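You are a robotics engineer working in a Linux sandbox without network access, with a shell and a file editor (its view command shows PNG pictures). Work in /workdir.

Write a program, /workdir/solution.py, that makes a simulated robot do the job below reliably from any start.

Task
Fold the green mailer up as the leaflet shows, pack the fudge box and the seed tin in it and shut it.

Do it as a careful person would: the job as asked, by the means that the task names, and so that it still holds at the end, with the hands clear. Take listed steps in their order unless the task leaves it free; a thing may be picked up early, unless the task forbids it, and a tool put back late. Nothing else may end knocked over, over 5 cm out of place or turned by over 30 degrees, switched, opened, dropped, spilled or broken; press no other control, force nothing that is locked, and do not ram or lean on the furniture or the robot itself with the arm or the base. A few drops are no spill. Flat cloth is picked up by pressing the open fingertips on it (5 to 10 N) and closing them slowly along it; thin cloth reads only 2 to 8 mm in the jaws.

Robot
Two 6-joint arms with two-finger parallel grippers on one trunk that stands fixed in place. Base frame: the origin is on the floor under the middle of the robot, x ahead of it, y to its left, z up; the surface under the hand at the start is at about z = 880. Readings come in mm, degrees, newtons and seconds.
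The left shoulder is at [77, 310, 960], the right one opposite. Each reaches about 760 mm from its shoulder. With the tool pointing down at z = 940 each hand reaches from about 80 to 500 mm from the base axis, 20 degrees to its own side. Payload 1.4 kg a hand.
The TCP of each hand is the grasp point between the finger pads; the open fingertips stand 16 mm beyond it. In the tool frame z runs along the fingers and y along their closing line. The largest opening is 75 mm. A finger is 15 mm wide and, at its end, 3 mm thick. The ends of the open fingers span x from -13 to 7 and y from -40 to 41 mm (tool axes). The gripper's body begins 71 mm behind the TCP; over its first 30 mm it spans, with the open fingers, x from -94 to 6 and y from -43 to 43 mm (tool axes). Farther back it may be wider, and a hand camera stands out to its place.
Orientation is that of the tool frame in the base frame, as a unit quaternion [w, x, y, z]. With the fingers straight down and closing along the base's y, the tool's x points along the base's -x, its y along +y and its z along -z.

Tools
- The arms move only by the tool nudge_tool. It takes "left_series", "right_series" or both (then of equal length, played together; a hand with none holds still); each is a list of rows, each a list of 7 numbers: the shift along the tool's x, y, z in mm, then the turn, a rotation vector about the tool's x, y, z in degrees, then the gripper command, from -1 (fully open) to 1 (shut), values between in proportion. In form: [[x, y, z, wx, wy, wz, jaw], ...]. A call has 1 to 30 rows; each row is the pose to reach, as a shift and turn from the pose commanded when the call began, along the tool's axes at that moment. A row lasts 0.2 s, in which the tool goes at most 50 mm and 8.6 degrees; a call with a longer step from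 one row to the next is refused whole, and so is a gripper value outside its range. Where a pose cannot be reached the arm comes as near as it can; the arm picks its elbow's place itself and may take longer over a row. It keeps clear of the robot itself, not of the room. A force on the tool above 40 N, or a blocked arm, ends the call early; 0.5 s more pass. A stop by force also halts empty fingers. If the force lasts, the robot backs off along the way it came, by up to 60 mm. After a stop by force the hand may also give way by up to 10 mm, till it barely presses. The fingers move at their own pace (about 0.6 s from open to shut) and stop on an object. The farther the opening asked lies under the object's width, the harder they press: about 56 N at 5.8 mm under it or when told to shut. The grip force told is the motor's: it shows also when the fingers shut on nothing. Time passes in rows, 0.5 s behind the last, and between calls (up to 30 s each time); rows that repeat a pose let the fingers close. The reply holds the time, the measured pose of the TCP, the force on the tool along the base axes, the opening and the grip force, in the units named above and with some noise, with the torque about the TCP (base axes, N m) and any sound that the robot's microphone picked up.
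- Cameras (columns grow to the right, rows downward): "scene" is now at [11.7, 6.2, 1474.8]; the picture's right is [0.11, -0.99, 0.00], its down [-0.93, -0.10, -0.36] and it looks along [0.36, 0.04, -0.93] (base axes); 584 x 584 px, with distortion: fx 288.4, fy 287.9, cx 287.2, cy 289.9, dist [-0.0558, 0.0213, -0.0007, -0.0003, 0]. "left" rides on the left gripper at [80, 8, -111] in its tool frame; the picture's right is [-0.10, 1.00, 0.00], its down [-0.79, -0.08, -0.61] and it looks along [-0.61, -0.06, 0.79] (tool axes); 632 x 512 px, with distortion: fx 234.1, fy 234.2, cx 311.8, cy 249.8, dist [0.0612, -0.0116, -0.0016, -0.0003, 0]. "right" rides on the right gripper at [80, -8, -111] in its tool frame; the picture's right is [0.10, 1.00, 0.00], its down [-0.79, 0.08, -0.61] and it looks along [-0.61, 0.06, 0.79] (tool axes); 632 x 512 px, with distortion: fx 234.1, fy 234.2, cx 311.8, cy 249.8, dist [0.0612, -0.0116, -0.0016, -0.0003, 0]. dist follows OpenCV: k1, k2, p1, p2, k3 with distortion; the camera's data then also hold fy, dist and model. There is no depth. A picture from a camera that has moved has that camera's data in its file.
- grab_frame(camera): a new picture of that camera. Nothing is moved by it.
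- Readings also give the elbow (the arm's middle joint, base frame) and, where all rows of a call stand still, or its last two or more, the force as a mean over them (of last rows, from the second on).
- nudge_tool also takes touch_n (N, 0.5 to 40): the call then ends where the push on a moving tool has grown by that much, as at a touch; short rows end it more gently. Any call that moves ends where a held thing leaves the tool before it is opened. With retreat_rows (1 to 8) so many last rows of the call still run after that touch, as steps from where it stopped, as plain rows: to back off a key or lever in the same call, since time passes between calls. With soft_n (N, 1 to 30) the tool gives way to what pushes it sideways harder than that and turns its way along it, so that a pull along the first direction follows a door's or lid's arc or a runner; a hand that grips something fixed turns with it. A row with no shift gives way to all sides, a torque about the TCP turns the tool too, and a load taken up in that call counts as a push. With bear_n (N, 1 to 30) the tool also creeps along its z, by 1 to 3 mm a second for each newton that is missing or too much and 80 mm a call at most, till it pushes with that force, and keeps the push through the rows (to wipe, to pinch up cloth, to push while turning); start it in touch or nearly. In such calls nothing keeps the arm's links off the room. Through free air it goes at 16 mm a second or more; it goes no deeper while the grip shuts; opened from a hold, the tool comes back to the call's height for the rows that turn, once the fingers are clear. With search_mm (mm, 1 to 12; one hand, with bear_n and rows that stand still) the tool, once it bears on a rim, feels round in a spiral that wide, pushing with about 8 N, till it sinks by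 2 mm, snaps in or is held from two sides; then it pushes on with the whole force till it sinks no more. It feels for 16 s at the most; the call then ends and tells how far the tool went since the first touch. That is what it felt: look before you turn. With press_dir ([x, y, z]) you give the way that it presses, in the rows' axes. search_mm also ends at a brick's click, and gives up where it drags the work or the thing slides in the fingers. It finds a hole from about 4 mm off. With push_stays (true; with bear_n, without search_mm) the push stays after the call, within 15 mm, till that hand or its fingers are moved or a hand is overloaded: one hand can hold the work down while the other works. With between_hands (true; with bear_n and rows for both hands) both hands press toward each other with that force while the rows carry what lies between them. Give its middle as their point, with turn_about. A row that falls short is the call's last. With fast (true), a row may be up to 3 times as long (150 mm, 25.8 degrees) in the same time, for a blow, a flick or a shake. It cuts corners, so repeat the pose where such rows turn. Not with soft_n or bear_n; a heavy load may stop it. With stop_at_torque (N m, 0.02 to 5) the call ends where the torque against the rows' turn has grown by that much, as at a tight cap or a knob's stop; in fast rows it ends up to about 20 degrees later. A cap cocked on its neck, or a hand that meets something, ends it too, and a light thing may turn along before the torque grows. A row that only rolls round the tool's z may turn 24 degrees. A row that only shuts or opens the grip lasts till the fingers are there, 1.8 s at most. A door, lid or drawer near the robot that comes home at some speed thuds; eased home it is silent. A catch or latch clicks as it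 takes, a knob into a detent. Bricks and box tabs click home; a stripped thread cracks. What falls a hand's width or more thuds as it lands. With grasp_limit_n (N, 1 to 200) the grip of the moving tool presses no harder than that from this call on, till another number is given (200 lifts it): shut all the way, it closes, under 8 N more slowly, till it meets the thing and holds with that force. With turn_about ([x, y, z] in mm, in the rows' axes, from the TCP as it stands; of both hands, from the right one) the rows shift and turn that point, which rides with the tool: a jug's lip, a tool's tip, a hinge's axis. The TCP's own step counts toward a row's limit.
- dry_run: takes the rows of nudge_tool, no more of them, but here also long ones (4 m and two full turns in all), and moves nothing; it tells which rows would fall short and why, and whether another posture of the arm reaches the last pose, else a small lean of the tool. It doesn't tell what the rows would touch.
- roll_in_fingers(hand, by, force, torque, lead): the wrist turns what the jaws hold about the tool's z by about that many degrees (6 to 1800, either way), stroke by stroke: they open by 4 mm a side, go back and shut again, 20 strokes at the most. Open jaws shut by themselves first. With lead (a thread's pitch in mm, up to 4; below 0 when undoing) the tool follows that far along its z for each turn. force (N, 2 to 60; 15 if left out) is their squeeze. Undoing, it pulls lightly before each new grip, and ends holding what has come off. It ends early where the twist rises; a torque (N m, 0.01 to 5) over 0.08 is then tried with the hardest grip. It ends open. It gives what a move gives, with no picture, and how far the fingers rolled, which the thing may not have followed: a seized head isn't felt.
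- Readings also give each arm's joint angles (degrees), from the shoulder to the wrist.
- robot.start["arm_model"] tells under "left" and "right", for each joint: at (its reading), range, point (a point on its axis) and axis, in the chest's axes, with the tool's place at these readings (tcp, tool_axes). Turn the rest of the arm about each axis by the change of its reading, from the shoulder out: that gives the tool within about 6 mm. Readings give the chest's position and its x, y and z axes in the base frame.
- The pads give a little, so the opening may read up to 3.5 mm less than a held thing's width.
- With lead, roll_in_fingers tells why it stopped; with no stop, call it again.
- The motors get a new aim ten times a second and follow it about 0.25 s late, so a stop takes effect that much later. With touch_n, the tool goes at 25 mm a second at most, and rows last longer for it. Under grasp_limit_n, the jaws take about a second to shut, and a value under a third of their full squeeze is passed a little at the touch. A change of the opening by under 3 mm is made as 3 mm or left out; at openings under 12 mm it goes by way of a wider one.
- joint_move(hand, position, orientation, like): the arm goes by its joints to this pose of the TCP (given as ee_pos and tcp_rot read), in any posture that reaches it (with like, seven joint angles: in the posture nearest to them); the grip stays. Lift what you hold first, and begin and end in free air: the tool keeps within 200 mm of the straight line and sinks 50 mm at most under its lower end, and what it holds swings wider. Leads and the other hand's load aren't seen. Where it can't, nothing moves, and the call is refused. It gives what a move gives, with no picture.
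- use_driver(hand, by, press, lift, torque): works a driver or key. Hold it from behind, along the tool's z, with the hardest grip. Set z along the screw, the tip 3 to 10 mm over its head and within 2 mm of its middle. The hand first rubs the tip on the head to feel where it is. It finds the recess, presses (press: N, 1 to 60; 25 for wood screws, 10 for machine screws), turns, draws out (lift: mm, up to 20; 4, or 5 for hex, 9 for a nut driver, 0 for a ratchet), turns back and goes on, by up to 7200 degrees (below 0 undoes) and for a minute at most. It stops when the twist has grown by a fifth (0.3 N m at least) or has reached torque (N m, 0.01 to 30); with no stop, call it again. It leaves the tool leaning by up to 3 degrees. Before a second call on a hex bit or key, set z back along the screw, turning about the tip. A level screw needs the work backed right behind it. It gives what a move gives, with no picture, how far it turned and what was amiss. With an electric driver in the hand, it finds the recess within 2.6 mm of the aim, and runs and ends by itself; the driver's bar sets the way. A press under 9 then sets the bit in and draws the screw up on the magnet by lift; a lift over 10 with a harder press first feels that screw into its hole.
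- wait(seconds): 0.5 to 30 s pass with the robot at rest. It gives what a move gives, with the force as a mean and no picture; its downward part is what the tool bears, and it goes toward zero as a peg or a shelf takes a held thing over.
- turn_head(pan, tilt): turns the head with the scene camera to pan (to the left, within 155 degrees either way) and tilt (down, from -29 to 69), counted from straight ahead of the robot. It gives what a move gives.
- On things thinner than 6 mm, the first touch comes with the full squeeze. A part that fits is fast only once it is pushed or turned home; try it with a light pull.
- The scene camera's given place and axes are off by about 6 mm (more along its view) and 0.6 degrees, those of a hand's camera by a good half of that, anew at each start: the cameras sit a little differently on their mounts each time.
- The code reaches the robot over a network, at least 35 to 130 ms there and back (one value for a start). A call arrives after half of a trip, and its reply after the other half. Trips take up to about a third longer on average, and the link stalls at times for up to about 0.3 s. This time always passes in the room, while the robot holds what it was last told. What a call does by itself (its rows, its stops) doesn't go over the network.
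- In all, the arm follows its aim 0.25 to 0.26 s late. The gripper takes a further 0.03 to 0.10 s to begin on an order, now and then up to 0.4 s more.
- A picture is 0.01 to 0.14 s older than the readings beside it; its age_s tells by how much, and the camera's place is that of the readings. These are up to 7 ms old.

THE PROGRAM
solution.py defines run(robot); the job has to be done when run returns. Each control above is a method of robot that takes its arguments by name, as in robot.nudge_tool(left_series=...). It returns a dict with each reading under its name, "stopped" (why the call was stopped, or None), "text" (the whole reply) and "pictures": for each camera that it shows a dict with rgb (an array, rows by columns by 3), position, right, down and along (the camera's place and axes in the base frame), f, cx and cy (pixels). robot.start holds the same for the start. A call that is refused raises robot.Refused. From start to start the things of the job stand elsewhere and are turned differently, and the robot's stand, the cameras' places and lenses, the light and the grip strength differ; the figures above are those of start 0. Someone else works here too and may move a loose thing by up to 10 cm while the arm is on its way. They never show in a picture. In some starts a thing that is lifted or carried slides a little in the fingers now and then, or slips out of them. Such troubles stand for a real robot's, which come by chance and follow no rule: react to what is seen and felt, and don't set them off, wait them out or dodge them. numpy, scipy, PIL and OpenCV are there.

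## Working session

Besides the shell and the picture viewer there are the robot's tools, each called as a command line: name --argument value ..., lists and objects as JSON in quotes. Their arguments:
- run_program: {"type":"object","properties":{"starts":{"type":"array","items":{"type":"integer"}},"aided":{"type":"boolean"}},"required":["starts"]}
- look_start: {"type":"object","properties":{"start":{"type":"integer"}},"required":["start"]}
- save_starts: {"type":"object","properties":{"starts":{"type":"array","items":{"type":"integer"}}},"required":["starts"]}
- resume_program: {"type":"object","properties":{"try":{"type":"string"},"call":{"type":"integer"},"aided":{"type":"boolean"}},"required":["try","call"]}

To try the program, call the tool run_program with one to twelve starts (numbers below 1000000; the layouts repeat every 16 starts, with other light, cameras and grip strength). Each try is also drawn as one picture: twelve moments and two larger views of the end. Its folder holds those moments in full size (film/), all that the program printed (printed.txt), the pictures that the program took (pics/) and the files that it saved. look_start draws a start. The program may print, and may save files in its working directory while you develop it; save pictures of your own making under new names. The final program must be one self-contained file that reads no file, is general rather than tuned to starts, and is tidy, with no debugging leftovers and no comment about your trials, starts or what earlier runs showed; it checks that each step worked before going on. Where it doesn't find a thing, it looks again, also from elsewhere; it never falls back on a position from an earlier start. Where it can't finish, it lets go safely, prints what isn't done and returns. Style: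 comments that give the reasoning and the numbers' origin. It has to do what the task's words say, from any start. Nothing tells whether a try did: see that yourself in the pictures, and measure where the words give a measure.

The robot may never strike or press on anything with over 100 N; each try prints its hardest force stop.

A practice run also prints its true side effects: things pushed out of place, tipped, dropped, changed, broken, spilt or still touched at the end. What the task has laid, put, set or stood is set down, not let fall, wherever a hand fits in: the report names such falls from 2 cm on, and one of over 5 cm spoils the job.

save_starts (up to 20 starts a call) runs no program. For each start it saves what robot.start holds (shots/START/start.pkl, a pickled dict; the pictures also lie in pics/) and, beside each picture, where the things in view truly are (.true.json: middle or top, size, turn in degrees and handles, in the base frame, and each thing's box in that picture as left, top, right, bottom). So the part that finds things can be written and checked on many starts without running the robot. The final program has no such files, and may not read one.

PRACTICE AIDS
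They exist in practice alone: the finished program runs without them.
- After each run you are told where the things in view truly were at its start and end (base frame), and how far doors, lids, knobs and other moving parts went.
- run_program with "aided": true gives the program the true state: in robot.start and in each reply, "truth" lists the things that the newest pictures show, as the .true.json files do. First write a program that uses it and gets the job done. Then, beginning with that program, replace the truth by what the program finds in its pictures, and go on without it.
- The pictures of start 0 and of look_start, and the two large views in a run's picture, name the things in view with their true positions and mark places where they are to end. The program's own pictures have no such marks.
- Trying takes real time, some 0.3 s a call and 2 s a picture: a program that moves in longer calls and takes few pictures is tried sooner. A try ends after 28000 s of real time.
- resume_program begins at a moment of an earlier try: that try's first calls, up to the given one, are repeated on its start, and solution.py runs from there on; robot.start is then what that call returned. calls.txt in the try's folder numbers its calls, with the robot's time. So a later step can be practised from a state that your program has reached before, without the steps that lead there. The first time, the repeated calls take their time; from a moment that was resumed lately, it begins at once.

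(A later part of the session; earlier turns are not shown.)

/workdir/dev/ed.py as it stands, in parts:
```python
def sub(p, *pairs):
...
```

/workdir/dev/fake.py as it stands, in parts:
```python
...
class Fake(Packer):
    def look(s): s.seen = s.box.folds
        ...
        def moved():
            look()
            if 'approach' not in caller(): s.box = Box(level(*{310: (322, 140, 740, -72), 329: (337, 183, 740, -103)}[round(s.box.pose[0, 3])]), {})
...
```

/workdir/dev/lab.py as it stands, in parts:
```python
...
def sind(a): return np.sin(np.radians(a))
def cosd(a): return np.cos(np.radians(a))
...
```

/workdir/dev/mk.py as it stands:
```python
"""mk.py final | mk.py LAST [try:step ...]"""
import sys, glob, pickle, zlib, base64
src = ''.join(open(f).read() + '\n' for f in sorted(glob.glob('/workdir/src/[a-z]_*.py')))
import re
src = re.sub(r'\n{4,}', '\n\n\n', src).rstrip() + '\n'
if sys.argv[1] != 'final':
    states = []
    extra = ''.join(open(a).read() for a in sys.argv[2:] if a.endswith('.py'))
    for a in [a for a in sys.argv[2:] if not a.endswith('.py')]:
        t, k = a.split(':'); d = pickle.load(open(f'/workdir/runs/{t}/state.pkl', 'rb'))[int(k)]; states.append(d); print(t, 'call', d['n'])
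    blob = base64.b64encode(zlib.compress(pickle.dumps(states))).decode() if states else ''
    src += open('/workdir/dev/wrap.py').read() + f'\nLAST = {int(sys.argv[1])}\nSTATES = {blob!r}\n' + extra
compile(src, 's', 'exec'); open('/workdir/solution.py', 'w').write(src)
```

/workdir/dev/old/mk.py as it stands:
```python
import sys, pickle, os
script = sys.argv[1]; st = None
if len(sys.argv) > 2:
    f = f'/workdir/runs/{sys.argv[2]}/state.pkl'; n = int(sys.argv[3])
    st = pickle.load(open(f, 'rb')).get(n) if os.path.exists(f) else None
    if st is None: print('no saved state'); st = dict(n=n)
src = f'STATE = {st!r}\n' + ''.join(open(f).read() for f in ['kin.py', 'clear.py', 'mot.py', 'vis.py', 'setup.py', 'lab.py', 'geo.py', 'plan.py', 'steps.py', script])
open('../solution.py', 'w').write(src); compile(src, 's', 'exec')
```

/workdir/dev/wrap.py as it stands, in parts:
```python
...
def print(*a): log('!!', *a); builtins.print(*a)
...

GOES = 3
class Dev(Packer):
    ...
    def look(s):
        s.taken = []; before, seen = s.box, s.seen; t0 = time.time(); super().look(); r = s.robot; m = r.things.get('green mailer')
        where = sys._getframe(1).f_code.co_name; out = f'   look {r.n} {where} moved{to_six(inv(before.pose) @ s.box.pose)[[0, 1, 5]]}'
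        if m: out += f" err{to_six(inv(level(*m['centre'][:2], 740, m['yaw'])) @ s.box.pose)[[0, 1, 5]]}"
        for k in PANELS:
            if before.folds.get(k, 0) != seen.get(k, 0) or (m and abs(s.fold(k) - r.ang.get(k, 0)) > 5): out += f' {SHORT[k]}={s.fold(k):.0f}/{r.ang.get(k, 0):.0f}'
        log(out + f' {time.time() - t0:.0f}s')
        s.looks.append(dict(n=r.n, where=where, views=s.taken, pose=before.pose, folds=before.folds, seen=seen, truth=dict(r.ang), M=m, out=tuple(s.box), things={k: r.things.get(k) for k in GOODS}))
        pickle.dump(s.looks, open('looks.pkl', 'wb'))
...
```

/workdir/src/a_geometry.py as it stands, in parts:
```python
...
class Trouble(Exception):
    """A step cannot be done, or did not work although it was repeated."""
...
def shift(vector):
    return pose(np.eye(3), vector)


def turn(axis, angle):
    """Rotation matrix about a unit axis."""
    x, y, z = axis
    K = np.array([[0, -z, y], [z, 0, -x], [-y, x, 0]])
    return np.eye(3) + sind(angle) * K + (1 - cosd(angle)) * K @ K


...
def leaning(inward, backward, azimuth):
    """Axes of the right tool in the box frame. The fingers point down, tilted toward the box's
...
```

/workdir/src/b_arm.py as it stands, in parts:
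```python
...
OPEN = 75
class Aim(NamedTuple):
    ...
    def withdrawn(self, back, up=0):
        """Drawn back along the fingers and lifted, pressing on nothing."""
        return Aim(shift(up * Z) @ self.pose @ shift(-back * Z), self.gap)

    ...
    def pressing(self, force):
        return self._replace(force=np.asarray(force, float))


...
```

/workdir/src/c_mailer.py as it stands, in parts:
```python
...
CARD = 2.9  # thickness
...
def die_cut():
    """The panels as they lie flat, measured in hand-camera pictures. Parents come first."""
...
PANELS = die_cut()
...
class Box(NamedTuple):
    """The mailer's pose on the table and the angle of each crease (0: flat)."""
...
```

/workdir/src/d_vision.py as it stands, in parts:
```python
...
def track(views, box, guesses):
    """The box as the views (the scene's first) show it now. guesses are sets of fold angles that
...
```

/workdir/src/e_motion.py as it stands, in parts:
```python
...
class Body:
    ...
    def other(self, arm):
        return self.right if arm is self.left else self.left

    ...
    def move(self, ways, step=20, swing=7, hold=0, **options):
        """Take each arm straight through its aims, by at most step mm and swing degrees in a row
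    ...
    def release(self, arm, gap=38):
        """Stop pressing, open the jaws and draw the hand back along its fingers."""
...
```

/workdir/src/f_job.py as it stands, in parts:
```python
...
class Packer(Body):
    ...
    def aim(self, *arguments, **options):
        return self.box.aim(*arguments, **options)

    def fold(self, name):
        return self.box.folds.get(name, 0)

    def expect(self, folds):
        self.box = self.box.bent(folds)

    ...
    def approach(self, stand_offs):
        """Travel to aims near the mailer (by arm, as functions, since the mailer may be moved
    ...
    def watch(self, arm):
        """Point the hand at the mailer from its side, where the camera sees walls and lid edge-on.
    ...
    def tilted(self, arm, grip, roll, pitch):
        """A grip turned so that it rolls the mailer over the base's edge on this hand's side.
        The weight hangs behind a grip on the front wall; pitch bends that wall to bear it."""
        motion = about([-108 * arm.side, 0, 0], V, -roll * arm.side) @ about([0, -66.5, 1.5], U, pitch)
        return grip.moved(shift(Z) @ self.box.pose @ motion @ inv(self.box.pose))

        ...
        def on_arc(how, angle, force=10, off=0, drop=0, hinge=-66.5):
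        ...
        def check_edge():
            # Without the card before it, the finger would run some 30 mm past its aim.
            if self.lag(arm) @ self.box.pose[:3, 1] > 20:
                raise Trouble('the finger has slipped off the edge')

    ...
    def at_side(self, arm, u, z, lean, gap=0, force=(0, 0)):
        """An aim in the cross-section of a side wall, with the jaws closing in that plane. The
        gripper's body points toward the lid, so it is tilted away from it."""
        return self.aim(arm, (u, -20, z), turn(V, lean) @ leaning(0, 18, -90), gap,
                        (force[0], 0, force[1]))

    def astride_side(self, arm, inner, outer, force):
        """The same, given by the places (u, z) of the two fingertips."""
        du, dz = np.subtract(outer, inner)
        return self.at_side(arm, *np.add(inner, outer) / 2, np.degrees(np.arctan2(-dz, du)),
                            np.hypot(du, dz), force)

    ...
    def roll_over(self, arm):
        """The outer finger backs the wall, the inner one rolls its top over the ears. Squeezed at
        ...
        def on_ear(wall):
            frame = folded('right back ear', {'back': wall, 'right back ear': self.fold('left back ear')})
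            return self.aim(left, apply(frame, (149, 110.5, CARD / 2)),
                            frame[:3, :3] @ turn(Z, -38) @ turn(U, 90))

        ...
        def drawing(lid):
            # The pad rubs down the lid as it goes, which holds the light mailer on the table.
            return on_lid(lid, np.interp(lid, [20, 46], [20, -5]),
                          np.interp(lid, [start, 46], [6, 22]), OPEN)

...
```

```bash
cd /workdir; for s in 12 2 5 8; do dev/lg runs/062_start$s 200 | grep -v 'travel:' | awk '/^== 1/{exit} /^== 0/{p=1} p{print}'; done
```

```text
== 0 raise the front wall from call 28 t=35
   look 33 approach moved[-0.3  1.7 -0. ] err[-2.1  2.  -0. ] 5s
[34 49] raise_front:1143<counted l[38 83 0] d[7 3 7] F[-2 -1 23] w0.0 M[440 82 742]-68
[35 50] feel_table:989<raise_front r[84 -103 19] d[-1 0 -1] F[-1 -1 3] w75.0
[36 51] feel_table:989<raise_front r[84 -103 17] d[-1 1 -1] F[-1 0 2] w75.0
[37 52] feel_table:989<raise_front r[84 -103 15] d[-1 1 -1] F[0 -1 1] w75.0
[38 52] feel_table:989<raise_front r[84 -103 13] d[-1 0 -1] F[0 1 1] w75.0
[39 53] feel_table:989<raise_front r[83 -104 12] d[0 1 -2] F[1 -2 5] w75.0
[40 54] feel_table:989<raise_front r[83 -104 11] d[0 1 -3] F[1 -3 8] w75.0
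[41 55] raise_front:1146<counted r[83 -95 12] d[0 5 0] F[0 -5 1] w75.0
[42 57] raise_front:1148<counted l[40 71 0] d[5 15 7] F[0 0 22] w0.0 r[86 -92 11] d[-3 -2 -4] F[2 -7 7] w75.0
[43 61] raise_front:1151<counted r[86 -59 124] d[-3 -3 -6] F[1 -11 3] w75.0 M[450 86 777]-68/32 LOW=2 BA=32 FR=6 ROW=3
[44 64] raise_front:1154<counted r[83 -89 15] d[0 -1 0] F[0 -5 2] w75.0 M[441 83 751]-68/8 BA=8 FR=1
[45 66] raise_front:1156<counted r[85 -84 18] d[-2 -11 -4] F[1 -2 -1] w75.0 M[441 83 751]-68/9
[46 67] raise_front:1157<counted l[38 63 5] d[-1 2 6] F[0 0 20] w45.1
[47 68] raise_front:1158<counted l[37 55 0] d[15 6 9] F[-8 4 28] w45.1 M[441 82 747]-68/4 FR=13 ROW=1
[48 71] raise_front:1160<counted r[87 -72 52] d[-4 -13 -2] F[-1 -3 -4] w67.5 M[442 82 751]-68/9 BA=10 FR=34
[49 74] raise_front:1162<counted l[39 59 -1] d[14 3 8] F[-6 1 27] w45.9 r[90 -28 36] d[-5 12 7] F[0 -6 7] w24.1 M[441 81 741]-68 LOW=0 BA=1 FR=132
[50 75] raise_front:1168<counted r[90 -27 34] d[-5 14 6] F[2 -10 13] w24.4 RFE=-2 FR=136
[51 76] raise_front:1168<counted r[87 -27 32] d[-3 16 4] F[4 -9 18] w24.6 RFE=-6 FR=138
[52 79] raise_front:1169<counted r[87 -27 32] d[-3 16 5] F[3 -10 17] w24.6
[53 81] raise_front:1170<counted r[84 -76 99] d[1 1 1] F[0 1 -2] w22.1 RFE=-1 FR=79
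[54 82] raise_front:1172<counted l[52 63 55] d[1 -1 3] F[-1 -1 -2] w45.6 M[440 82 747]-68/5 BA=5
   look 59 step moved[0.6 0.1 0.4] err[-1.5  2.2  0.4] TILT=4/0 FR=79/79 BA=6/5 LFE=-0/-1 RFE=-0/-1 6s
   look 64 approach moved[ 0.6 -1.4  0. ] err[-1.   0.8  0.4] 5s
[65 93] raise_front:1143<counted l[44 55 2] d[9 6 8] F[0 0 23] w45.4 M[440 83 741]-68 BA=6
[66 96] raise_front:1146<counted r[83 -65 60] d[1 3 0] F[0 -4 1] w22.1 FR=82
[67 99] raise_front:1162<counted l[45 56 0] d[8 5 8] F[-2 0 22] w45.6 r[89 -12 45] d[-5 -4 -2] F[1 -5 9] w22.1 LFE=-12 RFE=-12 BA=3 FR=141
[68 100] raise_front:1168<counted r[89 -10 41] d[-4 -3 -1] F[1 -7 11] w22.1 LFE=-21 RFE=-21 FR=145
[69 100] raise_front:1168<counted r[87 -10 38] d[-3 -1 -2] F[3 -5 15] w22.1 LFE=-29 RFE=-29 FR=148
[70 101] raise_front:1168<counted r[82 -8 35] d[2 0 -3] F[0 -6 14] w22.1 LFE=-40 RFE=-40 FR=150
[71 104] raise_front:1169<counted r[85 -6 33] d[-1 -2 -1] F[-1 -3 10] w21.8 LFE=-54 RFE=-53 FR=154
[72 107] raise_front:1170<counted r[85 -76 100] d[-1 1 1] F[-1 1 -4] w22.1 RFE=-26 FR=90
[73 108] raise_front:1172<counted l[53 63 56] d[0 -1 2] F[-1 -3 0] w45.6 M[435 88 746]-68/4 BA=5
   look 78 step moved[-7.8 -1.  -0.5] err[-1.4  2.1 -0.1] TILT=4/0 FR=90/90 BA=5/5 LFE=-27/-26 RFE=-25/-26 7s
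== 0 raise the front wall from call 28 t=33
   look 33 approach moved[ 0.7 -0.6 -0.1] err[-1.8 -0.3 -0.4] 4s
[34 44] raise_front:1143<counted l[-10 85 0] d[10 1 6] F[-6 -1 26] w0.0 M[428 110 742]-31
[35 46] feel_table:989<raise_front r[39 -103 17] d[-1 1 -2] F[-1 0 2] w75.1
[36 46] feel_table:989<raise_front r[39 -103 15] d[-1 0 -2] F[0 0 1] w75.1
[37 47] feel_table:989<raise_front r[39 -103 13] d[-1 0 -2] F[0 -1 2] w75.1
[38 48] feel_table:989<raise_front r[39 -103 10] d[-1 0 -2] F[-1 0 1] w75.1
[39 49] feel_table:989<raise_front r[38 -103 10] d[0 0 -3] F[-1 -2 4] w75.1
[40 49] feel_table:989<raise_front r[37 -103 10] d[1 0 -5] F[-2 -4 7] w74.8
[41 50] raise_front:1146<counted r[37 -93 11] d[1 3 -1] F[-2 -6 1] w75.1
[42 52] raise_front:1148<counted l[-10 82 -1] d[10 4 7] F[-6 3 26] w0.0 r[39 -91 11] d[-1 -4 -5] F[1 -8 2] w75.1
!! raise the front wall: the finger has slipped off the edge
[43 56] raise_front:1151<counted r[43 -34 129] d[-5 -29 -11] F[-3 -7 -2] w75.1 M[428 110 743]-31/1
[44 59] release:841 l[-38 90 56] d[-1 0 1] F[3 2 -1] w38.0 M[439 117 744]-32/2 BA=2
[45 60] release:841 r[38 -63 122] d[1 0 1] F[-2 -2 -1] w75.1
   look 50 step moved[ 6.  11.3 -0.3] err[-1.6 -0.7  0.4] TILT=0/0 FR=5/0 BA=1/2 LFE=1/-0 RFE=1/-0 5s
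   look 55 approach moved[-0.5  0.5  0.1] err[-2.  -0.2  0.5] 5s
[56 74] raise_front:1143<counted l[-9 83 1] d[9 3 5] F[-5 -1 26] w0.0
[57 75] feel_table:989<raise_front r[38 -102 17] d[0 -1 -2] F[1 1 1] w75.1
[58 76] feel_table:989<raise_front r[37 -102 15] d[1 0 -2] F[0 -1 2] w75.1
[59 77] feel_table:989<raise_front r[38 -103 12] d[0 0 -2] F[-3 -4 2] w75.1
[60 78] feel_table:989<raise_front r[37 -102 11] d[1 0 -2] F[-2 -1 1] w75.1
[61 78] feel_table:989<raise_front r[37 -102 10] d[1 0 -3] F[-2 -3 3] w75.1
[62 79] feel_table:989<raise_front r[37 -102 10] d[2 0 -5] F[-1 -3 7] w74.8
[63 80] raise_front:1146<counted r[38 -92 11] d[0 2 -1] F[-3 -7 2] w75.1
[64 82] raise_front:1148<counted l[-10 79 -1] d[10 7 7] F[-7 2 26] w0.0 r[39 -90 11] d[-1 -5 -6] F[5 -1 2] w75.1
[65 86] raise_front:1151<counted r[40 -49 126] d[-1 -13 -8] F[-3 -10 0] w75.1 M[446 128 781]-31/36 LOW=4 FR=6 BA=36 ROW=3
[66 89] raise_front:1154<counted r[37 -91 15] d[1 0 -2] F[-3 -6 1] w75.1 M[440 118 752]-32/9 LOW=2 FR=1 BA=9
[67 90] raise_front:1156<counted r[40 -81 19] d[-2 -13 -5] F[1 -5 -1] w75.1
[68 92] raise_front:1157<counted l[-8 60 5] d[8 4 6] F[-5 1 27] w44.9 M[440 118 753]-31/10
[69 93] raise_front:1158<counted l[-9 55 2] d[9 7 7] F[-7 3 26] w45.2 M[440 117 742]-31 FR=27 ROW=1
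[70 96] raise_front:1160<counted r[42 -67 51] d[-4 -17 -3] F[1 -2 -4] w67.3 FR=53
[71 99] raise_front:1162<counted l[-9 58 1] d[9 5 6] F[-5 -1 26] w45.5 r[43 -14 41] d[-4 -2 -1] F[-2 -10 10] w22.3 M[440 117 741]-31 RFE=-7 LOW=0 FR=139 BA=5 LFE=-7
[72 99] raise_front:1168<counted r[43 -12 38] d[-4 -1 -2] F[1 -5 11] w22.3 RFE=-15 FR=143 LFE=-15
[73 100] raise_front:1168<counted r[43 -11 35] d[-3 0 -3] F[2 -4 14] w22.3 RFE=-23 FR=145 LFE=-23
[74 101] raise_front:1168<counted r[43 -9 32] d[-3 1 -3] F[0 -8 15] w22.3 RFE=-34 FR=149 LFE=-34
[75 104] raise_front:1169<counted r[43 -8 30] d[-3 -1 -2] F[1 -6 12] w22.3 RFE=-45 FR=152 LFE=-48
[76 106] raise_front:1170<counted r[38 -75 95] d[2 -1 2] F[1 1 -1] w22.3 RFE=-22 FR=87 LFE=-23
[77 108] raise_front:1172<counted l[-1 63 55] d[1 0 2] F[1 0 -2] w45.5 M[432 122 751]-32/8 BA=8
   look 82 step moved[-7.5 -0.3  0.2] err[-0.9 -1.1  0.7] TILT=8/0 FR=87/87 BA=9/8 LFE=-21/-23 RFE=-22/-22 5s
== 0 raise the front wall from call 28 t=37
   look 32 approach moved[ 0.1  0.1 -0. ] err[ 1.1 -0.5  0.4] 7s
[33 45] feel_table:989<push_blank r[206 -78 6] d[-1 1 0] F[2 -2 1] w0.0
[34 46] feel_table:989<push_blank r[206 -79 5] d[-1 2 -1] F[0 -2 1] w0.0
[35 46] feel_table:989<push_blank r[207 -78 3] d[-2 1 -1] F[1 -2 1] w0.0
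[36 47] feel_table:989<push_blank r[206 -78 1] d[-1 1 -1] F[1 -3 6] w0.0
[37 48] feel_table:989<push_blank r[206 -78 1] d[-1 1 -3] F[3 -3 11] w0.0
[38 49] push_blank:1039<raise_front r[206 -78 2] d[-1 1 0] F[-1 1 -1] w0.0
[39 52] push_blank:1042<raise_front r[203 -18 4] d[2 -5 -2] F[1 -3 1] w0.0 M[330 136 742]-71
[40 53] push_blank:1043<raise_front r[206 -34 45] d[-1 -1 2] F[-1 0 -3] w0.0
   look 43 push_blank moved[ 5.2 19.   7.4] err[ 0.3 -0.8 -0.2] 5s
   look 48 approach moved[ 0.1 -0.4 -0. ] err[ 0.4 -1.2 -0.2] 6s
[49 60] raise_front:1143<counted l[39 83 2] d[6 3 4] F[-2 -1 27] w0.0
[50 62] feel_table:989<raise_front r[84 -101 13] d[-1 -1 -1] F[0 0 2] w75.0
[51 62] feel_table:989<raise_front r[85 -102 11] d[-2 0 0] F[0 -2 2] w75.0
[52 63] feel_table:989<raise_front r[85 -102 9] d[-2 0 0] F[1 -2 1] w75.0
[53 64] feel_table:989<raise_front r[84 -102 8] d[-1 0 -1] F[2 -1 6] w75.0
[54 64] feel_table:989<raise_front r[84 -102 7] d[-1 0 -3] F[5 -1 12] w75.0
[55 66] raise_front:1146<counted r[85 -99 6] d[-2 10 1] F[2 -5 5] w75.0
[56 68] raise_front:1148<counted l[39 80 2] d[6 6 4] F[-1 4 26] w0.0 r[86 -90 8] d[-3 -4 -5] F[4 -7 10] w75.0
[57 72] raise_front:1151<counted r[86 -58 116] d[-3 -4 -1] F[1 -8 1] w75.0 M[339 139 776]-71/31 BA=31 ROW=4 FR=6 LOW=3
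[58 74] raise_front:1154<counted r[83 -92 11] d[0 2 0] F[1 -4 1] w75.0 M[330 136 745]-71/3 BA=3 ROW=1 FR=1 LOW=1
[59 76] raise_front:1156<counted r[84 -87 13] d[-1 -6 -2] F[0 -8 -1] w75.0 M[330 136 746]-71/4
[60 78] raise_front:1157<counted l[36 63 8] d[1 2 3] F[0 1 22] w45.6
[61 79] raise_front:1158<counted l[38 52 1] d[15 9 9] F[-10 5 28] w45.6 M[330 136 741]-71 BA=7 FR=12
[62 81] raise_front:1160<counted r[86 -70 48] d[-3 -14 -1] F[0 -6 -4] w67.6 M[331 135 741]-70 FR=49
[63 84] raise_front:1162<counted l[39 55 0] d[14 6 8] F[-5 1 30] w45.9 r[88 -13 44] d[-3 -3 -1] F[2 -5 11] w21.7 BA=2 FR=140 RFE=-9 LFE=-9
[64 85] raise_front:1168<counted r[86 -12 41] d[-1 -1 -1] F[3 -8 11] w21.7 FR=144 RFE=-19 LFE=-19
[65 86] raise_front:1168<counted r[85 -11 38] d[0 0 -2] F[2 -8 14] w21.4 FR=147 RFE=-28 LFE=-28
[66 87] raise_front:1168<counted r[84 -9 34] d[0 0 -2] F[4 -8 17] w21.4 FR=152 RFE=-42 LFE=-42
[67 90] raise_front:1169<counted r[84 -8 33] d[0 -1 -1] F[0 -4 10] w21.4 FR=154 RFE=-55 LFE=-55
[68 92] raise_front:1170<counted r[85 -75 96] d[0 0 2] F[0 1 -3] w21.4 FR=88 RFE=-27
[69 94] raise_front:1172<counted l[51 62 55] d[2 -1 2] F[-1 -1 -1] w45.9 M[331 136 747]-70/4 BA=5
   look 74 step moved[-0.  -0.3  0.8] err[ 0.  -2.4 -0.4] TILT=5/0 FR=87/88 BA=6/5 LFE=-27/-27 RFE=-26/-27 5s
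== 0 raise the front wall from call 28 t=35
   look 32 approach moved[0.5 0.7 0.1] err[ 0.7 -0.4  0.6] 5s
[33 45] feel_table:989<push_blank l[-204 -76 7] d[-1 -1 -1] F[0 -1 1] w0.0
[34 46] feel_table:989<push_blank l[-204 -77 4] d[-1 0 0] F[-1 1 2] w0.0
[35 47] feel_table:989<push_blank l[-204 -77 2] d[-1 0 0] F[1 0 2] w0.0
[36 47] feel_table:989<push_blank l[-205 -76 1] d[0 -1 -1] F[0 1 7] w0.0
[37 48] feel_table:989<push_blank l[-204 -77 0] d[-1 0 -2] F[1 -3 16] w0.0
[38 49] push_blank:1039<raise_front l[-204 -77 2] d[-1 0 0] F[-1 1 0] w0.0
[39 51] push_blank:1042<raise_front l[-206 -37 2] d[1 -3 0] F[1 -3 0] w0.0 M[340 182 742]-102
[40 53] push_blank:1043<raise_front l[-205 -52 47] d[0 0 0] F[-1 0 -3] w0.0
   look 43 push_blank moved[ 0.3 11.6 -4.3] err[1.4 0.3 0.3] 4s
   look 48 approach moved[-0.8 -0.5  0. ] err[ 0.5 -0.2  0.3] 5s
[49 61] raise_front:1143<counted r[-35 82 -5] d[-10 4 10] F[6 -4 26] w0.0
[50 63] feel_table:989<raise_front l[-84 -103 9] d[1 1 0] F[1 1 2] w74.5
[51 63] feel_table:989<raise_front l[-84 -103 7] d[1 1 0] F[-1 0 2] w74.5
[52 64] feel_table:989<raise_front l[-84 -103 6] d[1 1 0] F[1 0 2] w74.5
[53 65] feel_table:989<raise_front l[-84 -102 4] d[1 1 -1] F[0 -1 7] w74.5
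[54 66] feel_table:989<raise_front l[-83 -104 4] d[0 2 -2] F[-5 -1 21] w74.5
[55 67] raise_front:1146<counted l[-82 -102 3] d[-1 12 0] F[-3 -5 8] w74.8
[56 69] raise_front:1148<counted l[-82 -91 5] d[-1 -3 -5] F[0 -9 8] w75.0 r[-36 79 -5] d[-9 7 11] F[6 2 25] w0.0
[57 73] raise_front:1151<counted l[-82 -57 116] d[-1 -5 -5] F[2 -10 3] w75.0 M[351 180 777]-102/32 ROW=3 FR=6 BA=32 LOW=3
[58 76] raise_front:1154<counted l[-82 -92 7] d[-1 3 -1] F[1 -3 2] w74.7 M[341 182 745]-102/3 ROW=1 FR=1 BA=3 LOW=1
[59 77] raise_front:1156<counted l[-83 -89 10] d[0 -5 -3] F[1 -9 -1] w75.0 M[341 182 746]-102/4
[60 78] raise_front:1157<counted r[-40 60 0] d[-9 4 11] F[7 -1 27] w45.8
[61 80] raise_front:1158<counted r[-40 57 -1] d[-1 6 10] F[0 2 21] w46.0 M[341 182 742]-102/1 FR=11 LI=-2
[62 82] raise_front:1160<counted l[-84 -74 46] d[1 -10 -3] F[-2 -4 -3] w67.5 M[342 182 743]-102/1 FR=44
[63 85] raise_front:1162<counted l[-86 -13 42] d[2 -3 -2] F[0 -3 8] w21.6 r[-39 60 -3] d[-2 3 10] F[0 0 20] w46.4 M[342 182 741]-102 FR=140 RFE=-8 LFE=-8
[64 86] raise_front:1168<counted l[-86 -10 38] d[2 -3 -2] F[-1 -5 12] w21.4 FR=144 RFE=-20 LFE=-20
[65 86] raise_front:1168<counted l[-86 -9 35] d[1 -2 -2] F[-2 -5 16] w21.4 FR=148 RFE=-31 LFE=-31
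[66 87] raise_front:1168<counted l[-85 -7 32] d[1 -1 -3] F[-5 -11 30] w21.3 FR=152 RFE=-45 LFE=-38
[67 90] raise_front:1169<counted l[-85 -7 32] d[1 -1 -3] F[-5 -10 29] w21.3 RFE=-47
[68 92] raise_front:1170<counted l[-84 -74 96] d[0 -1 0] F[0 2 -2] w21.6 FR=87 LFE=-18
[69 94] raise_front:1172<counted r[-39 63 54] d[-2 0 3] F[-8 4 -2] w46.4 M[336 170 747]-101/5 BA=6
   look 74 step moved[11.7 -1.8  0.3] err[-0.4 -0.6 -0.4] TILT=4/0 FR=70/87 BA=6/6 LFE=-12/-18 RFE=-15/-23 5s
   look 79 approach moved[0.9 0.1 0. ] err[ 0.6 -0.5 -0.4] FR=72/87 LFE=-11/-18 RFE=-15/-23 4s
[80 105] raise_front:1143<counted r[-30 55 -3] d[-11 7 12] F[6 -1 26] w45.8 M[335 170 741]-101
[81 107] raise_front:1146<counted l[-83 -60 60] d[-1 -10 -4] F[0 -1 7] w22.1 FR=109
[82 110] raise_front:1162<counted l[-92 -8 42] d[7 -8 -2] F[-1 -3 7] w21.8 r[-30 56 -4] d[-11 7 11] F[5 -1 26] w46.0 FR=145 RFE=-27 BA=2 LFE=-25
[83 111] raise_front:1168<counted l[-91 -5 38] d[7 -8 -2] F[-1 -4 12] w21.8 FR=150 RFE=-38 LFE=-37
[84 112] raise_front:1168<counted l[-91 -5 35] d[7 -6 -2] F[-6 -8 26] w21.4 FR=152 RFE=-47
[85 115] raise_front:1169<counted l[-91 -5 35] d[7 -6 -2] F[-6 -7 27] w21.4
[86 117] raise_front:1170<counted l[-84 -75 95] d[0 0 1] F[1 1 -3] w21.8 FR=90 RFE=-24 LFE=-19
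[87 119] raise_front:1172<counted r[-40 61 54] d[-1 1 3] F[2 0 -3] w46.0 M[333 165 747]-101/4 BA=6
   look 92 step moved[ 5.7 -2.3  0.1] err[ 0.8 -0.8 -0.2] TILT=4/0 FR=90/90 BA=6/6 LFE=-17/-19 RFE=-24/-24 5s
```

```bash
cd /workdir/dev; cat ed.py; cat fake.py; cat > e_.py <<'EOF'
from ed import sub
sub('f',
"""        self.seen = {}  # the folds as last seen; self.box has them as they should be by now
""",
"""        # The folds as last seen, and as they spring back to if the action in hand fails. self.box
        # has them as they should be by now.
        self.seen, self.sprung = {}, {}
""",
"""        expected = {name: self.fold(name) for name in PANELS
                    if self.fold(name) != self.seen.get(name, 0)}
        self.box = track(views, Box(self.box.pose, self.seen), expected)
""",
"""        guesses = [self.box.folds, self.seen, {**self.box.folds, **self.sprung}]
        guesses = [folds for k, folds in enumerate(guesses) if folds not in guesses[:k]]
        self.box = track(views, self.box, guesses)
""",
"""        for _ in range(3):
            if done():
                return
""",
"""        for _ in range(5):
            if done():
                return
""",
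"""                print(f'{what}: {trouble}')
                for arm in self.arms:
                    self.release(arm)
            for arm in self.arms:
                self.watch(arm)
            self.look()
        if not done():
            raise Trouble('it did not work in three goes')
""",
"""                print(f'{what}: {trouble}')
                # Both stop pushing first, or the one would shove the mailer once the other is off.
                self.move({arm: [arm.aim.withdrawn(0)] for arm in self.arms})
                for arm in self.arms:
                    self.release(arm)
            for arm in self.arms:
                self.watch(arm)
            self.look()
            self.sprung = {}
        if not done():
            raise Trouble('it did not work in five goes')
""",
"""        for drop in range(-4, 11, 2):
            self.move({arm: [aim.moved(shift(-drop * Z))]})
            felt.append(np.array([self.lag(arm)[2], self.reply[arm.name + '_force'][2]]))
            if (felt[-1] - felt[0] > [1.5, 6]).any():
""",
"""        for drop in range(-4, 17, 2):
            self.move({arm: [aim.moved(shift(-drop * Z))]})
            felt.append(np.array([self.lag(arm)[2], self.upward_force(arm)]))
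            if (felt[-1] - np.min(felt, axis=0) > [1.8, 6]).any():
""",
"""            point = np.array([40 - u, 86 - gap * (pitch > 0), CARD - 1.5])
""",
"""            point = [40 - u, 86, CARD - 1.5] - gap * (pitch > 0) * turn(Z, yaw) @ V
""",
"""        start = self.fold('front')
        flat = start < 8
""",
"""        flat = self.fold('front') < 13
""",
"""        stand, start = ((-5, 0), 0) if flat else ((8, 46), start)
""",
"""        stand, start = ((-5, 0), 0) if flat else ((8, 46), self.fold('front') - 10)
        # Bent by 33 degrees, the back crease keeps about 5, which hold the edge 17 mm up.
        top = 33 - np.clip(self.fold('back') - 2, 0, 10)
""",
"""            self.move({arm: [on_arc(how, 0, drop=drop + depth) for depth in (1, 1, 4)],
                       holder: [hold(how, *stand, 4)]}, step=12, hold=1)
            check_edge()
            self.move({arm: [on_arc(how, angle, drop=drop, hinge=66.5) for angle in range(3, 34, 3)]},
                      hold=6)
""",
"""            self.move({arm: [on_arc(how, 0, drop=drop + 0.5)], holder: [hold(how, *stand, 4)]},
                      step=12, hold=1)
            check_edge()
            # Friction holds the pad up on the edge with some 6 N. Beyond that it is on the table.
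            for depth in np.arange(2, 10, 1.5):
                if self.upward_force(arm) < 8:
                    self.move({arm: [on_arc(how, 0, drop=drop + depth)]})
            self.move({arm: [on_arc(how, angle, drop=drop, hinge=66.5)
                             for angle in (0.5, 1.5, *np.linspace(3, top, 11))]}, hold=6)
""",
"""            if self.reply[arm.name + '_force'][2] < 17:
""",
"""            if self.upward_force(arm) < 17:
""",
("""        holder = self.other(arm)
        self.approach({arm: lambda: self.at_side(arm, 268, height + 35, 52)})""", """    def roll_over("""),
'''        holder = self.other(arm)
        names = [f'{arm.name} {name}' for name in SIDE]
        if self.fold(names[2]) > 40:
            # Rolled before but not locked, it stands like a hook, which the open jaws go round.
            self.approach({arm: lambda: self.astride_side(arm, (106, 96), (144, 32)).withdrawn(50)})
            self.move({arm: [self.astride_side(arm, (106, 96), (144, 32))]})
            self.expect({names[0]: 88})
        else:
            self.approach({arm: lambda: self.at_side(arm, 268, height + 35, 52)})
            self.move({arm: [self.at_side(arm, 265, height, 52)],
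                       holder: [self.tilted(holder, grip, roll, pitch)]}, step=30, hold=1)
            self.move({arm: [self.at_side(arm, 222, height, 52)]})
            arc = [self.at_side(arm, 108.4 + 112 * cosd(angle) + 4 * sind(angle),
                                1.5 + 112 * sind(angle) - 4 * cosd(angle),
                                52 - max(angle - 70, 0) / 4, force=(-sind(angle), cosd(angle)))
                   for angle in (12 + height / 3, 28, 42, 56, 70, 85, 98)]
            self.expect(dict(zip(names, (90, 28, 15))))
            self.sprung = dict(zip(names, (50, 10, 10)))
            self.move({arm: arc, holder: [self.tilted(holder, grip, 0, pitch).pressing(-8 * Z)]},
                      step=30)
        self.move({arm: [self.astride_side(arm, (73, 100), (118, 56), (-1.5, -1))],
                   holder: [self.tilted(holder, grip, 0, -pitch / 10).pressing(-5 * Z)]}, step=12)

''',
"""    def astride_side(self, arm, inner, outer, force):
""",
"""    def astride_side(self, arm, inner, outer, force=(0, 0)):
""",
"""        self.expect({'front': 89.5, 'back': 89.5})
""",
"""        self.sprung = {f'{arm.name} {name}': angle for name, angle in zip(SIDE, (51, 35, 62))}
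        if arm is self.right:
            self.sprung['back'] = 73
        self.expect({'front': 89.5, 'back': 89.5})
""",
"""self.astride_side(arm, (72, 17), (111, 13), (0, 0))]""", """self.astride_side(arm, (72, 17), (111, 13))]""",
"""        angles = [self.fold(f'{arm.name} {name}') for name in ('outer wall', 'wall top', 'inner wall')]
        return angles[0] > 82 and sum(angles) > 255
""",
"""        \"\"\"Locked, the three creases add up to 270 degrees; else they spring back to about 150.\"\"\"
        angles = [self.fold(f'{arm.name} {name}') for name in SIDE]
        return angles[0] > 80 and sum(angles) > 220
""",
"""        self.move({left: [on_ear(90), on_ear(91).pressing(-6 * Z)]}, step=8, swing=5, hold=1)
        self.expect({'back': 90})
""",
"""        # Past upright, the wall itself would be in the way of the side's top.
        self.move({left: [on_ear(86), on_ear(87).pressing(-6 * Z)]}, step=8, swing=5, hold=1)
        self.expect({'back': 87})
""",
"""aim(arm, (0, 3, 4), leaning(0, slant, -90), OPEN)""", """aim(arm, (0, 0, 4), leaning(0, slant, -90), OPEN)""",
"""(-arm.side * u, 4, CARD + 4)""", """(-arm.side * u, 6, CARD + 4)""",
"""        self.expect({'lid': 90, 'flap': 90})
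""",
"""        self.expect({'lid': 90, 'flap': 90})
        self.sprung = {'lid': 42, 'flap': 68}
""",
"""        for lid in np.linspace(start, 46, 6)[1:]:
            self.move({left: [drawing(lid)]}, step=12)
""",
"""        self.move({left: [drawing(lid) for lid in np.linspace(start, 46, 6)[1:]]}, step=8, hold=1)
""",
"""lambda: self.fold('front') > 80""", """lambda: self.fold('front') > 70""",
)
sub('c', """PANELS = die_cut()
""", """PANELS = die_cut()
SIDE = ('outer wall', 'wall top', 'inner wall')
""")
sub('e', """    def lag(self, arm):
""", """    def upward_force(self, arm):
        return self.reply[arm.name + '_force'][2]

    def lag(self, arm):
""")
EOF
python3 e_.py; grep -n "guesses" tr.py wrap.py
```

```text
def sub(p, *pairs):
    p = '/workdir/src/' + {'a': 'a_geometry', 'b': 'b_arm', 'c': 'c_mailer', 'd': 'd_vision', 'e': 'e_motion', 'f': 'f_job'}[p] + '.py' if len(p) == 1 else p
    s = open(p).read()
    for a, b in zip(pairs[::2], pairs[1::2]):
        if isinstance(a, tuple):
            assert s.count(a[0]) == 1, (a[0], s.count(a[0]))
            i = s.index(a[0]); j = s.index(a[1], i); s = s[:i] + b + s[j:]
        else:
            assert s.count(a) == 1, (a, s.count(a)); s = s.replace(a, b)
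    open(p, 'w').write(s)
"""Reach check: the job on a perfect kinematic robot.  fake.py [-v] starts..."""
exec(open('core.py').read())
import sys, traceback
from multiprocessing import Pool
LOUD = '-v' in sys.argv
def things(st):
    tr = json.load(open(glob.glob(f'/workdir/shots/{st}/pics/*scene.true.json')[0])); tr = tr if isinstance(tr, list) else tr['things']; return {t['name']: t for t in tr}
class Robot:
    class Refused(Exception): pass
    def __init__(s, st): s.start = start_of(st); s.t = 0
    def nudge_tool(s, fast=False, grasp_limit_n=None, **k):
        for name, rows in k.items():
            P = [np.eye(4)] + [from_six(np.array(r[:6])) for r in rows]
            worst = np.max([apart(A, B) for A, B in zip(P, P[1:])], 0) / (3 if fast else 1)
            if (worst > [50, 8.6]).any() or max(abs(r[6]) for r in rows) > 1: OUT.append(f'   ROW TOO LONG {caller()} {worst} {max(abs(r[6]) for r in rows)}')
        s.t += len(rows) * .2 + .6
        return dict(s.start, stopped=None, text='', left_width=5, right_width=5)
    def joint_move(s, **k): return dict(s.start)
def caller():
    f = sys._getframe(1); chain = []
    while f and f.f_code.co_name != 'one':
        if f.f_code.co_name not in ('play', 'move', 'step', '<lambda>', 'nudge_tool'): chain.append(f'{f.f_code.co_name}:{f.f_lineno}')
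        f = f.f_back
    return '<'.join(chain[:3])
class Fake(Packer):
    def look(s): s.seen = s.box.folds
    def view(s, arm=None): return None
    def lag(s, arm): s.nl = getattr(s, "nl", 0) + 1; return Z * 2.5 * (s.nl % 3 == 0)
    def width(s, arm): return 50 if arm.aim.gap == 0 and ('pack' in caller() or 'holds' in caller()) else max(arm.aim.gap, 2)
    def push_blank(s):
        look = s.look
        def moved():
            look()
            if 'approach' not in caller(): s.box = Box(level(*{310: (322, 140, 740, -72), 329: (337, 183, 740, -103)}[round(s.box.pose[0, 3])]), {})
        s.look = moved; super().push_blank(); del s.look
    def find(s, name): return s.goods[name]
    def play(s, rows, **o):
        n = max(map(len, rows.values())); res = []
        for k in range(n):
            st = {a: rows[a][min(k, len(rows[a]) - 1)] if a in rows else a.aim for a in s.arms}; B = {}; r = {}
            for a, aim in st.items(): q, m = a.angles_for(aim); (c,), rad = a.balls(q, aim.gap); B[a] = (c, rad); r[a.name[0] + 'joint'] = m; r[a.name[0] + 'table'] = (c[:, 2] - rad)[8:].min() - 740
            for a in rows: r[a.name[0] + 'plate'] = self_clearance(*B[a], (np.zeros((1, 3)), 0)).min()
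            r['arms'] = (np.linalg.norm(B[s.left][0][:, None] - B[s.right][0], axis=2) - B[s.left][1][:, None] - B[s.right][1]).min() - 38
            res.append({k: v for k, v in r.items() if k == 'arms' or k[0] in [a.name[0] for a in rows]})
        low = {k: round(min(r[k] for r in res)) for k in res[0]}; low = {k: v for k, v in low.items() if v < LIMIT}
        if low: OUT.append(f'   {caller()} {low}')
        return super().play(rows, **o)
    def free_way(s, *a, **k):
        way = super().free_way(*a, **k); OUT[-1] += f'   site{len(way)} {way[-1][:2, 3]} {yaw_of(way[-1]):.0f}'; return way
LIMIT = 8 if LOUD else 2
def one(st):
    global OUT, find_good
    OUT = [f'#### {st}']; T = things(st); p = Fake(Robot(st)); m = T['green mailer']; t0 = time.time()
    p.goods = {n: level(*T[n]['centre'], T[n]['yaw']) for n in GOODS}; find_good = lambda v, n, near, half: p.goods[n]
    blank = Box(level(*m['centre'][:2], 740, m['yaw']), {})
    v = View(start_of(st)['pictures']['scene'])
    v.pose = blank.pose @ inv(search_box(v, blank, 40, np.arange(-4, 5), 3)[1].pose) @ v.pose
    p.table = Table(v, blank)
    fs = glob.glob(f'/workdir/runs/*_start{st}/state.pkl'); tb = [d[0]['table'] for d in (pickle.load(open(f, 'rb')) for f in sorted(fs) if f > '/workdir/runs/048') if 0 in d]
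    if tb: p.table.centre, p.table.map = tb[-1][0], tb[-1][1].astype(np.float32)
    else: p.table.map[:] = 50
    if st in (3, 8) and not tb: p.table.map[:, p.table.COUNT + int((662 - blank.pose[0, 3]) / 4):] = 0
    try:
        for a in p.arms: p.park(a)
        p.box = blank
        if '-c' in sys.argv:
            for a in p.arms:
                for aim in p.viewpoints(a): p.travel(a, aim)
                p.park(a)
        for what, action, done in p.steps():
            action()
            for a in p.arms: p.watch(a)
            if LOUD: OUT.append(f'  {what} t={p.robot.t:.0f}')
    except Exception as e: OUT.append(f'   FAILED {e!r} {[f"{f.name}:{f.lineno}" for f in traceback.extract_tb(e.__traceback__)][1:]}')
    OUT[0] += f'  t={p.robot.t:.0f} cpu={time.time() - t0:.0f}'
    return '\n'.join(OUT)
if __name__ == '__main__':
    with Pool(os.cpu_count()) as pool:
        for o in pool.imap(one, [int(a) for a in sys.argv[1:] if a[0] != '-']): print(o)
tr.py:29:    if 'guesses' in l: return track(vs, Box(l['pose'], {}), l['guesses'])
```

```bash
cd /workdir/dev; export OMP_NUM_THREADS=1 OPENBLAS_NUM_THREADS=1; cat > e_.py <<'EOF'
from ed import sub
sub('/workdir/dev/wrap.py', "s.taken = []; before, seen = s.box, s.seen; t0", "s.taken = []; before, seen = s.box, s.seen; G = [s.box.folds, s.seen, {**s.box.folds, **s.sprung}]; G = [f for k, f in enumerate(G) if f not in G[:k]]; t0",
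"dict(n=r.n, where=where,", "dict(guesses=G, n=r.n, where=where,", "GOES = 3", "GOES = 3")
EOF
python3 e_.py; cat core.py | head -20; time python3 fake.py 0 1 2 3 4 5 6 7 8 10 11 12 13 14 15
```

```text
import glob, json, pickle, time, os
from PIL import Image
for f in sorted(glob.glob('/workdir/src/[a-z]_*.py')): exec(compile(open(f).read(), f, 'exec'))
np.set_printoptions(precision=1, suppress=True, linewidth=220)
def pic(path):
    d = json.load(open(path[:-4] + '.json')); d['rgb'] = np.array(Image.open(path).convert('RGB')); return d
def start_of(st): return pickle.load(open(f'/workdir/shots/{st}/start.pkl', 'rb'))
NAMES = {'front wall': 'front', 'back wall': 'back', 'lid': 'lid', 'tuck flap': 'flap'}
for w in ('left', 'right'):
    NAMES.update({f'{w} {k}': f'{w} {k}' for k in ('front ear', 'back ear', 'outer wall', 'wall top', 'inner wall')}); NAMES[f'{w} lid wing'] = f'{w} wing'
def overlay(view, box, path=None):
    im = cv2.resize(view.rgb.astype(np.uint8), None, fx=2, fy=2, interpolation=cv2.INTER_CUBIC)
    for F, p in zip(box.frames(), PANELS.values()):
        cv2.polylines(im, [np.round((view.project(apply(F, p.rim)) * 2 + .5) * 8).astype(np.int32)], True, (255, 255, 255), 1, cv2.LINE_AA, 3)
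    for q in view.outline(box, 3)[2]: cv2.circle(im, tuple(np.round(q * 2 + .5).astype(int).tolist()), 2, (255, 0, 255), -1)
    if path: Image.fromarray(im).save(path)
    return im
#### 0   site1 [360. 130.] -90   site1 [360. 130.] -90   site1 [390. 130.] -90   site1 [385.  55.] -90  t=355 cpu=20
#### 1   site1 [360. 130.] -90   site1 [360. 130.] -90   site1 [390. 130.] -90   site1 [385.  55.] -90  t=356 cpu=18
#### 2   site1 [360. 130.] -90   site1 [360. 130.] -90   site1 [390. 130.] -90   site1 [385.  55.] -90  t=359 cpu=22
#### 3   site1 [340. 170.] -90   site1 [360. 130.] -90   site1 [390. 130.] -90   site1 [385.  55.] -90  t=365 cpu=22
#### 4   site1 [360. 130.] -90   site1 [360. 130.] -90   site1 [390. 130.] -90   site1 [385.  55.] -90  t=356 cpu=23
#### 5   site1 [360. 130.] -90   site1 [360. 130.] -90   site1 [390. 130.] -90   site1 [385.  55.] -90  t=365 cpu=26
#### 6   site1 [360. 130.] -90   site1 [360. 130.] -90   site1 [390. 130.] -90   site1 [385.  55.] -90  t=354 cpu=22
#### 7   site1 [360. 130.] -90   site1 [360. 130.] -90   site1 [390. 130.] -90   site1 [385.  55.] -90  t=360 cpu=22
#### 8   site1 [330. 110.] -90   site2 [360. 170.] -90   site1 [390. 170.] -90   site1 [385.  55.] -90  t=376 cpu=23
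#### 10   site1 [360. 130.] -90   site1 [360. 130.] -90   site1 [390. 130.] -90   site1 [385.  55.] -90  t=355 cpu=21
#### 11   site1 [360. 130.] -90   site1 [360. 130.] -90   site1 [390. 130.] -90   site1 [385.  55.] -90  t=355 cpu=21
#### 12   site1 [360. 130.] -90   site1 [360. 130.] -90   site1 [390. 130.] -90   site1 [385.  55.] -90  t=355 cpu=20
#### 13  t=356 cpu=19
   raise_front:325 {'arms': -1}
   raise_front:327 {'arms': -3}   site1 [360. 150.] -90   site1 [360. 150.] -90   site1 [390. 150.] -90   site1 [385.  55.] -90
#### 14   site1 [360. 130.] -90   site1 [360. 130.] -90   site1 [390. 130.] -90   site1 [385.  55.] -90  t=357 cpu=17
#### 15   site1 [360. 130.] -90   site1 [360. 130.] -90   site1 [390. 130.] -90   site1 [385.  55.] -90  t=357 cpu=17
real	2m45.659s
user	4m54.563s
sys	0m0.451s
```

```bash
cd /workdir/dev; python3 mk.py 10
```

```text
(no output)
```

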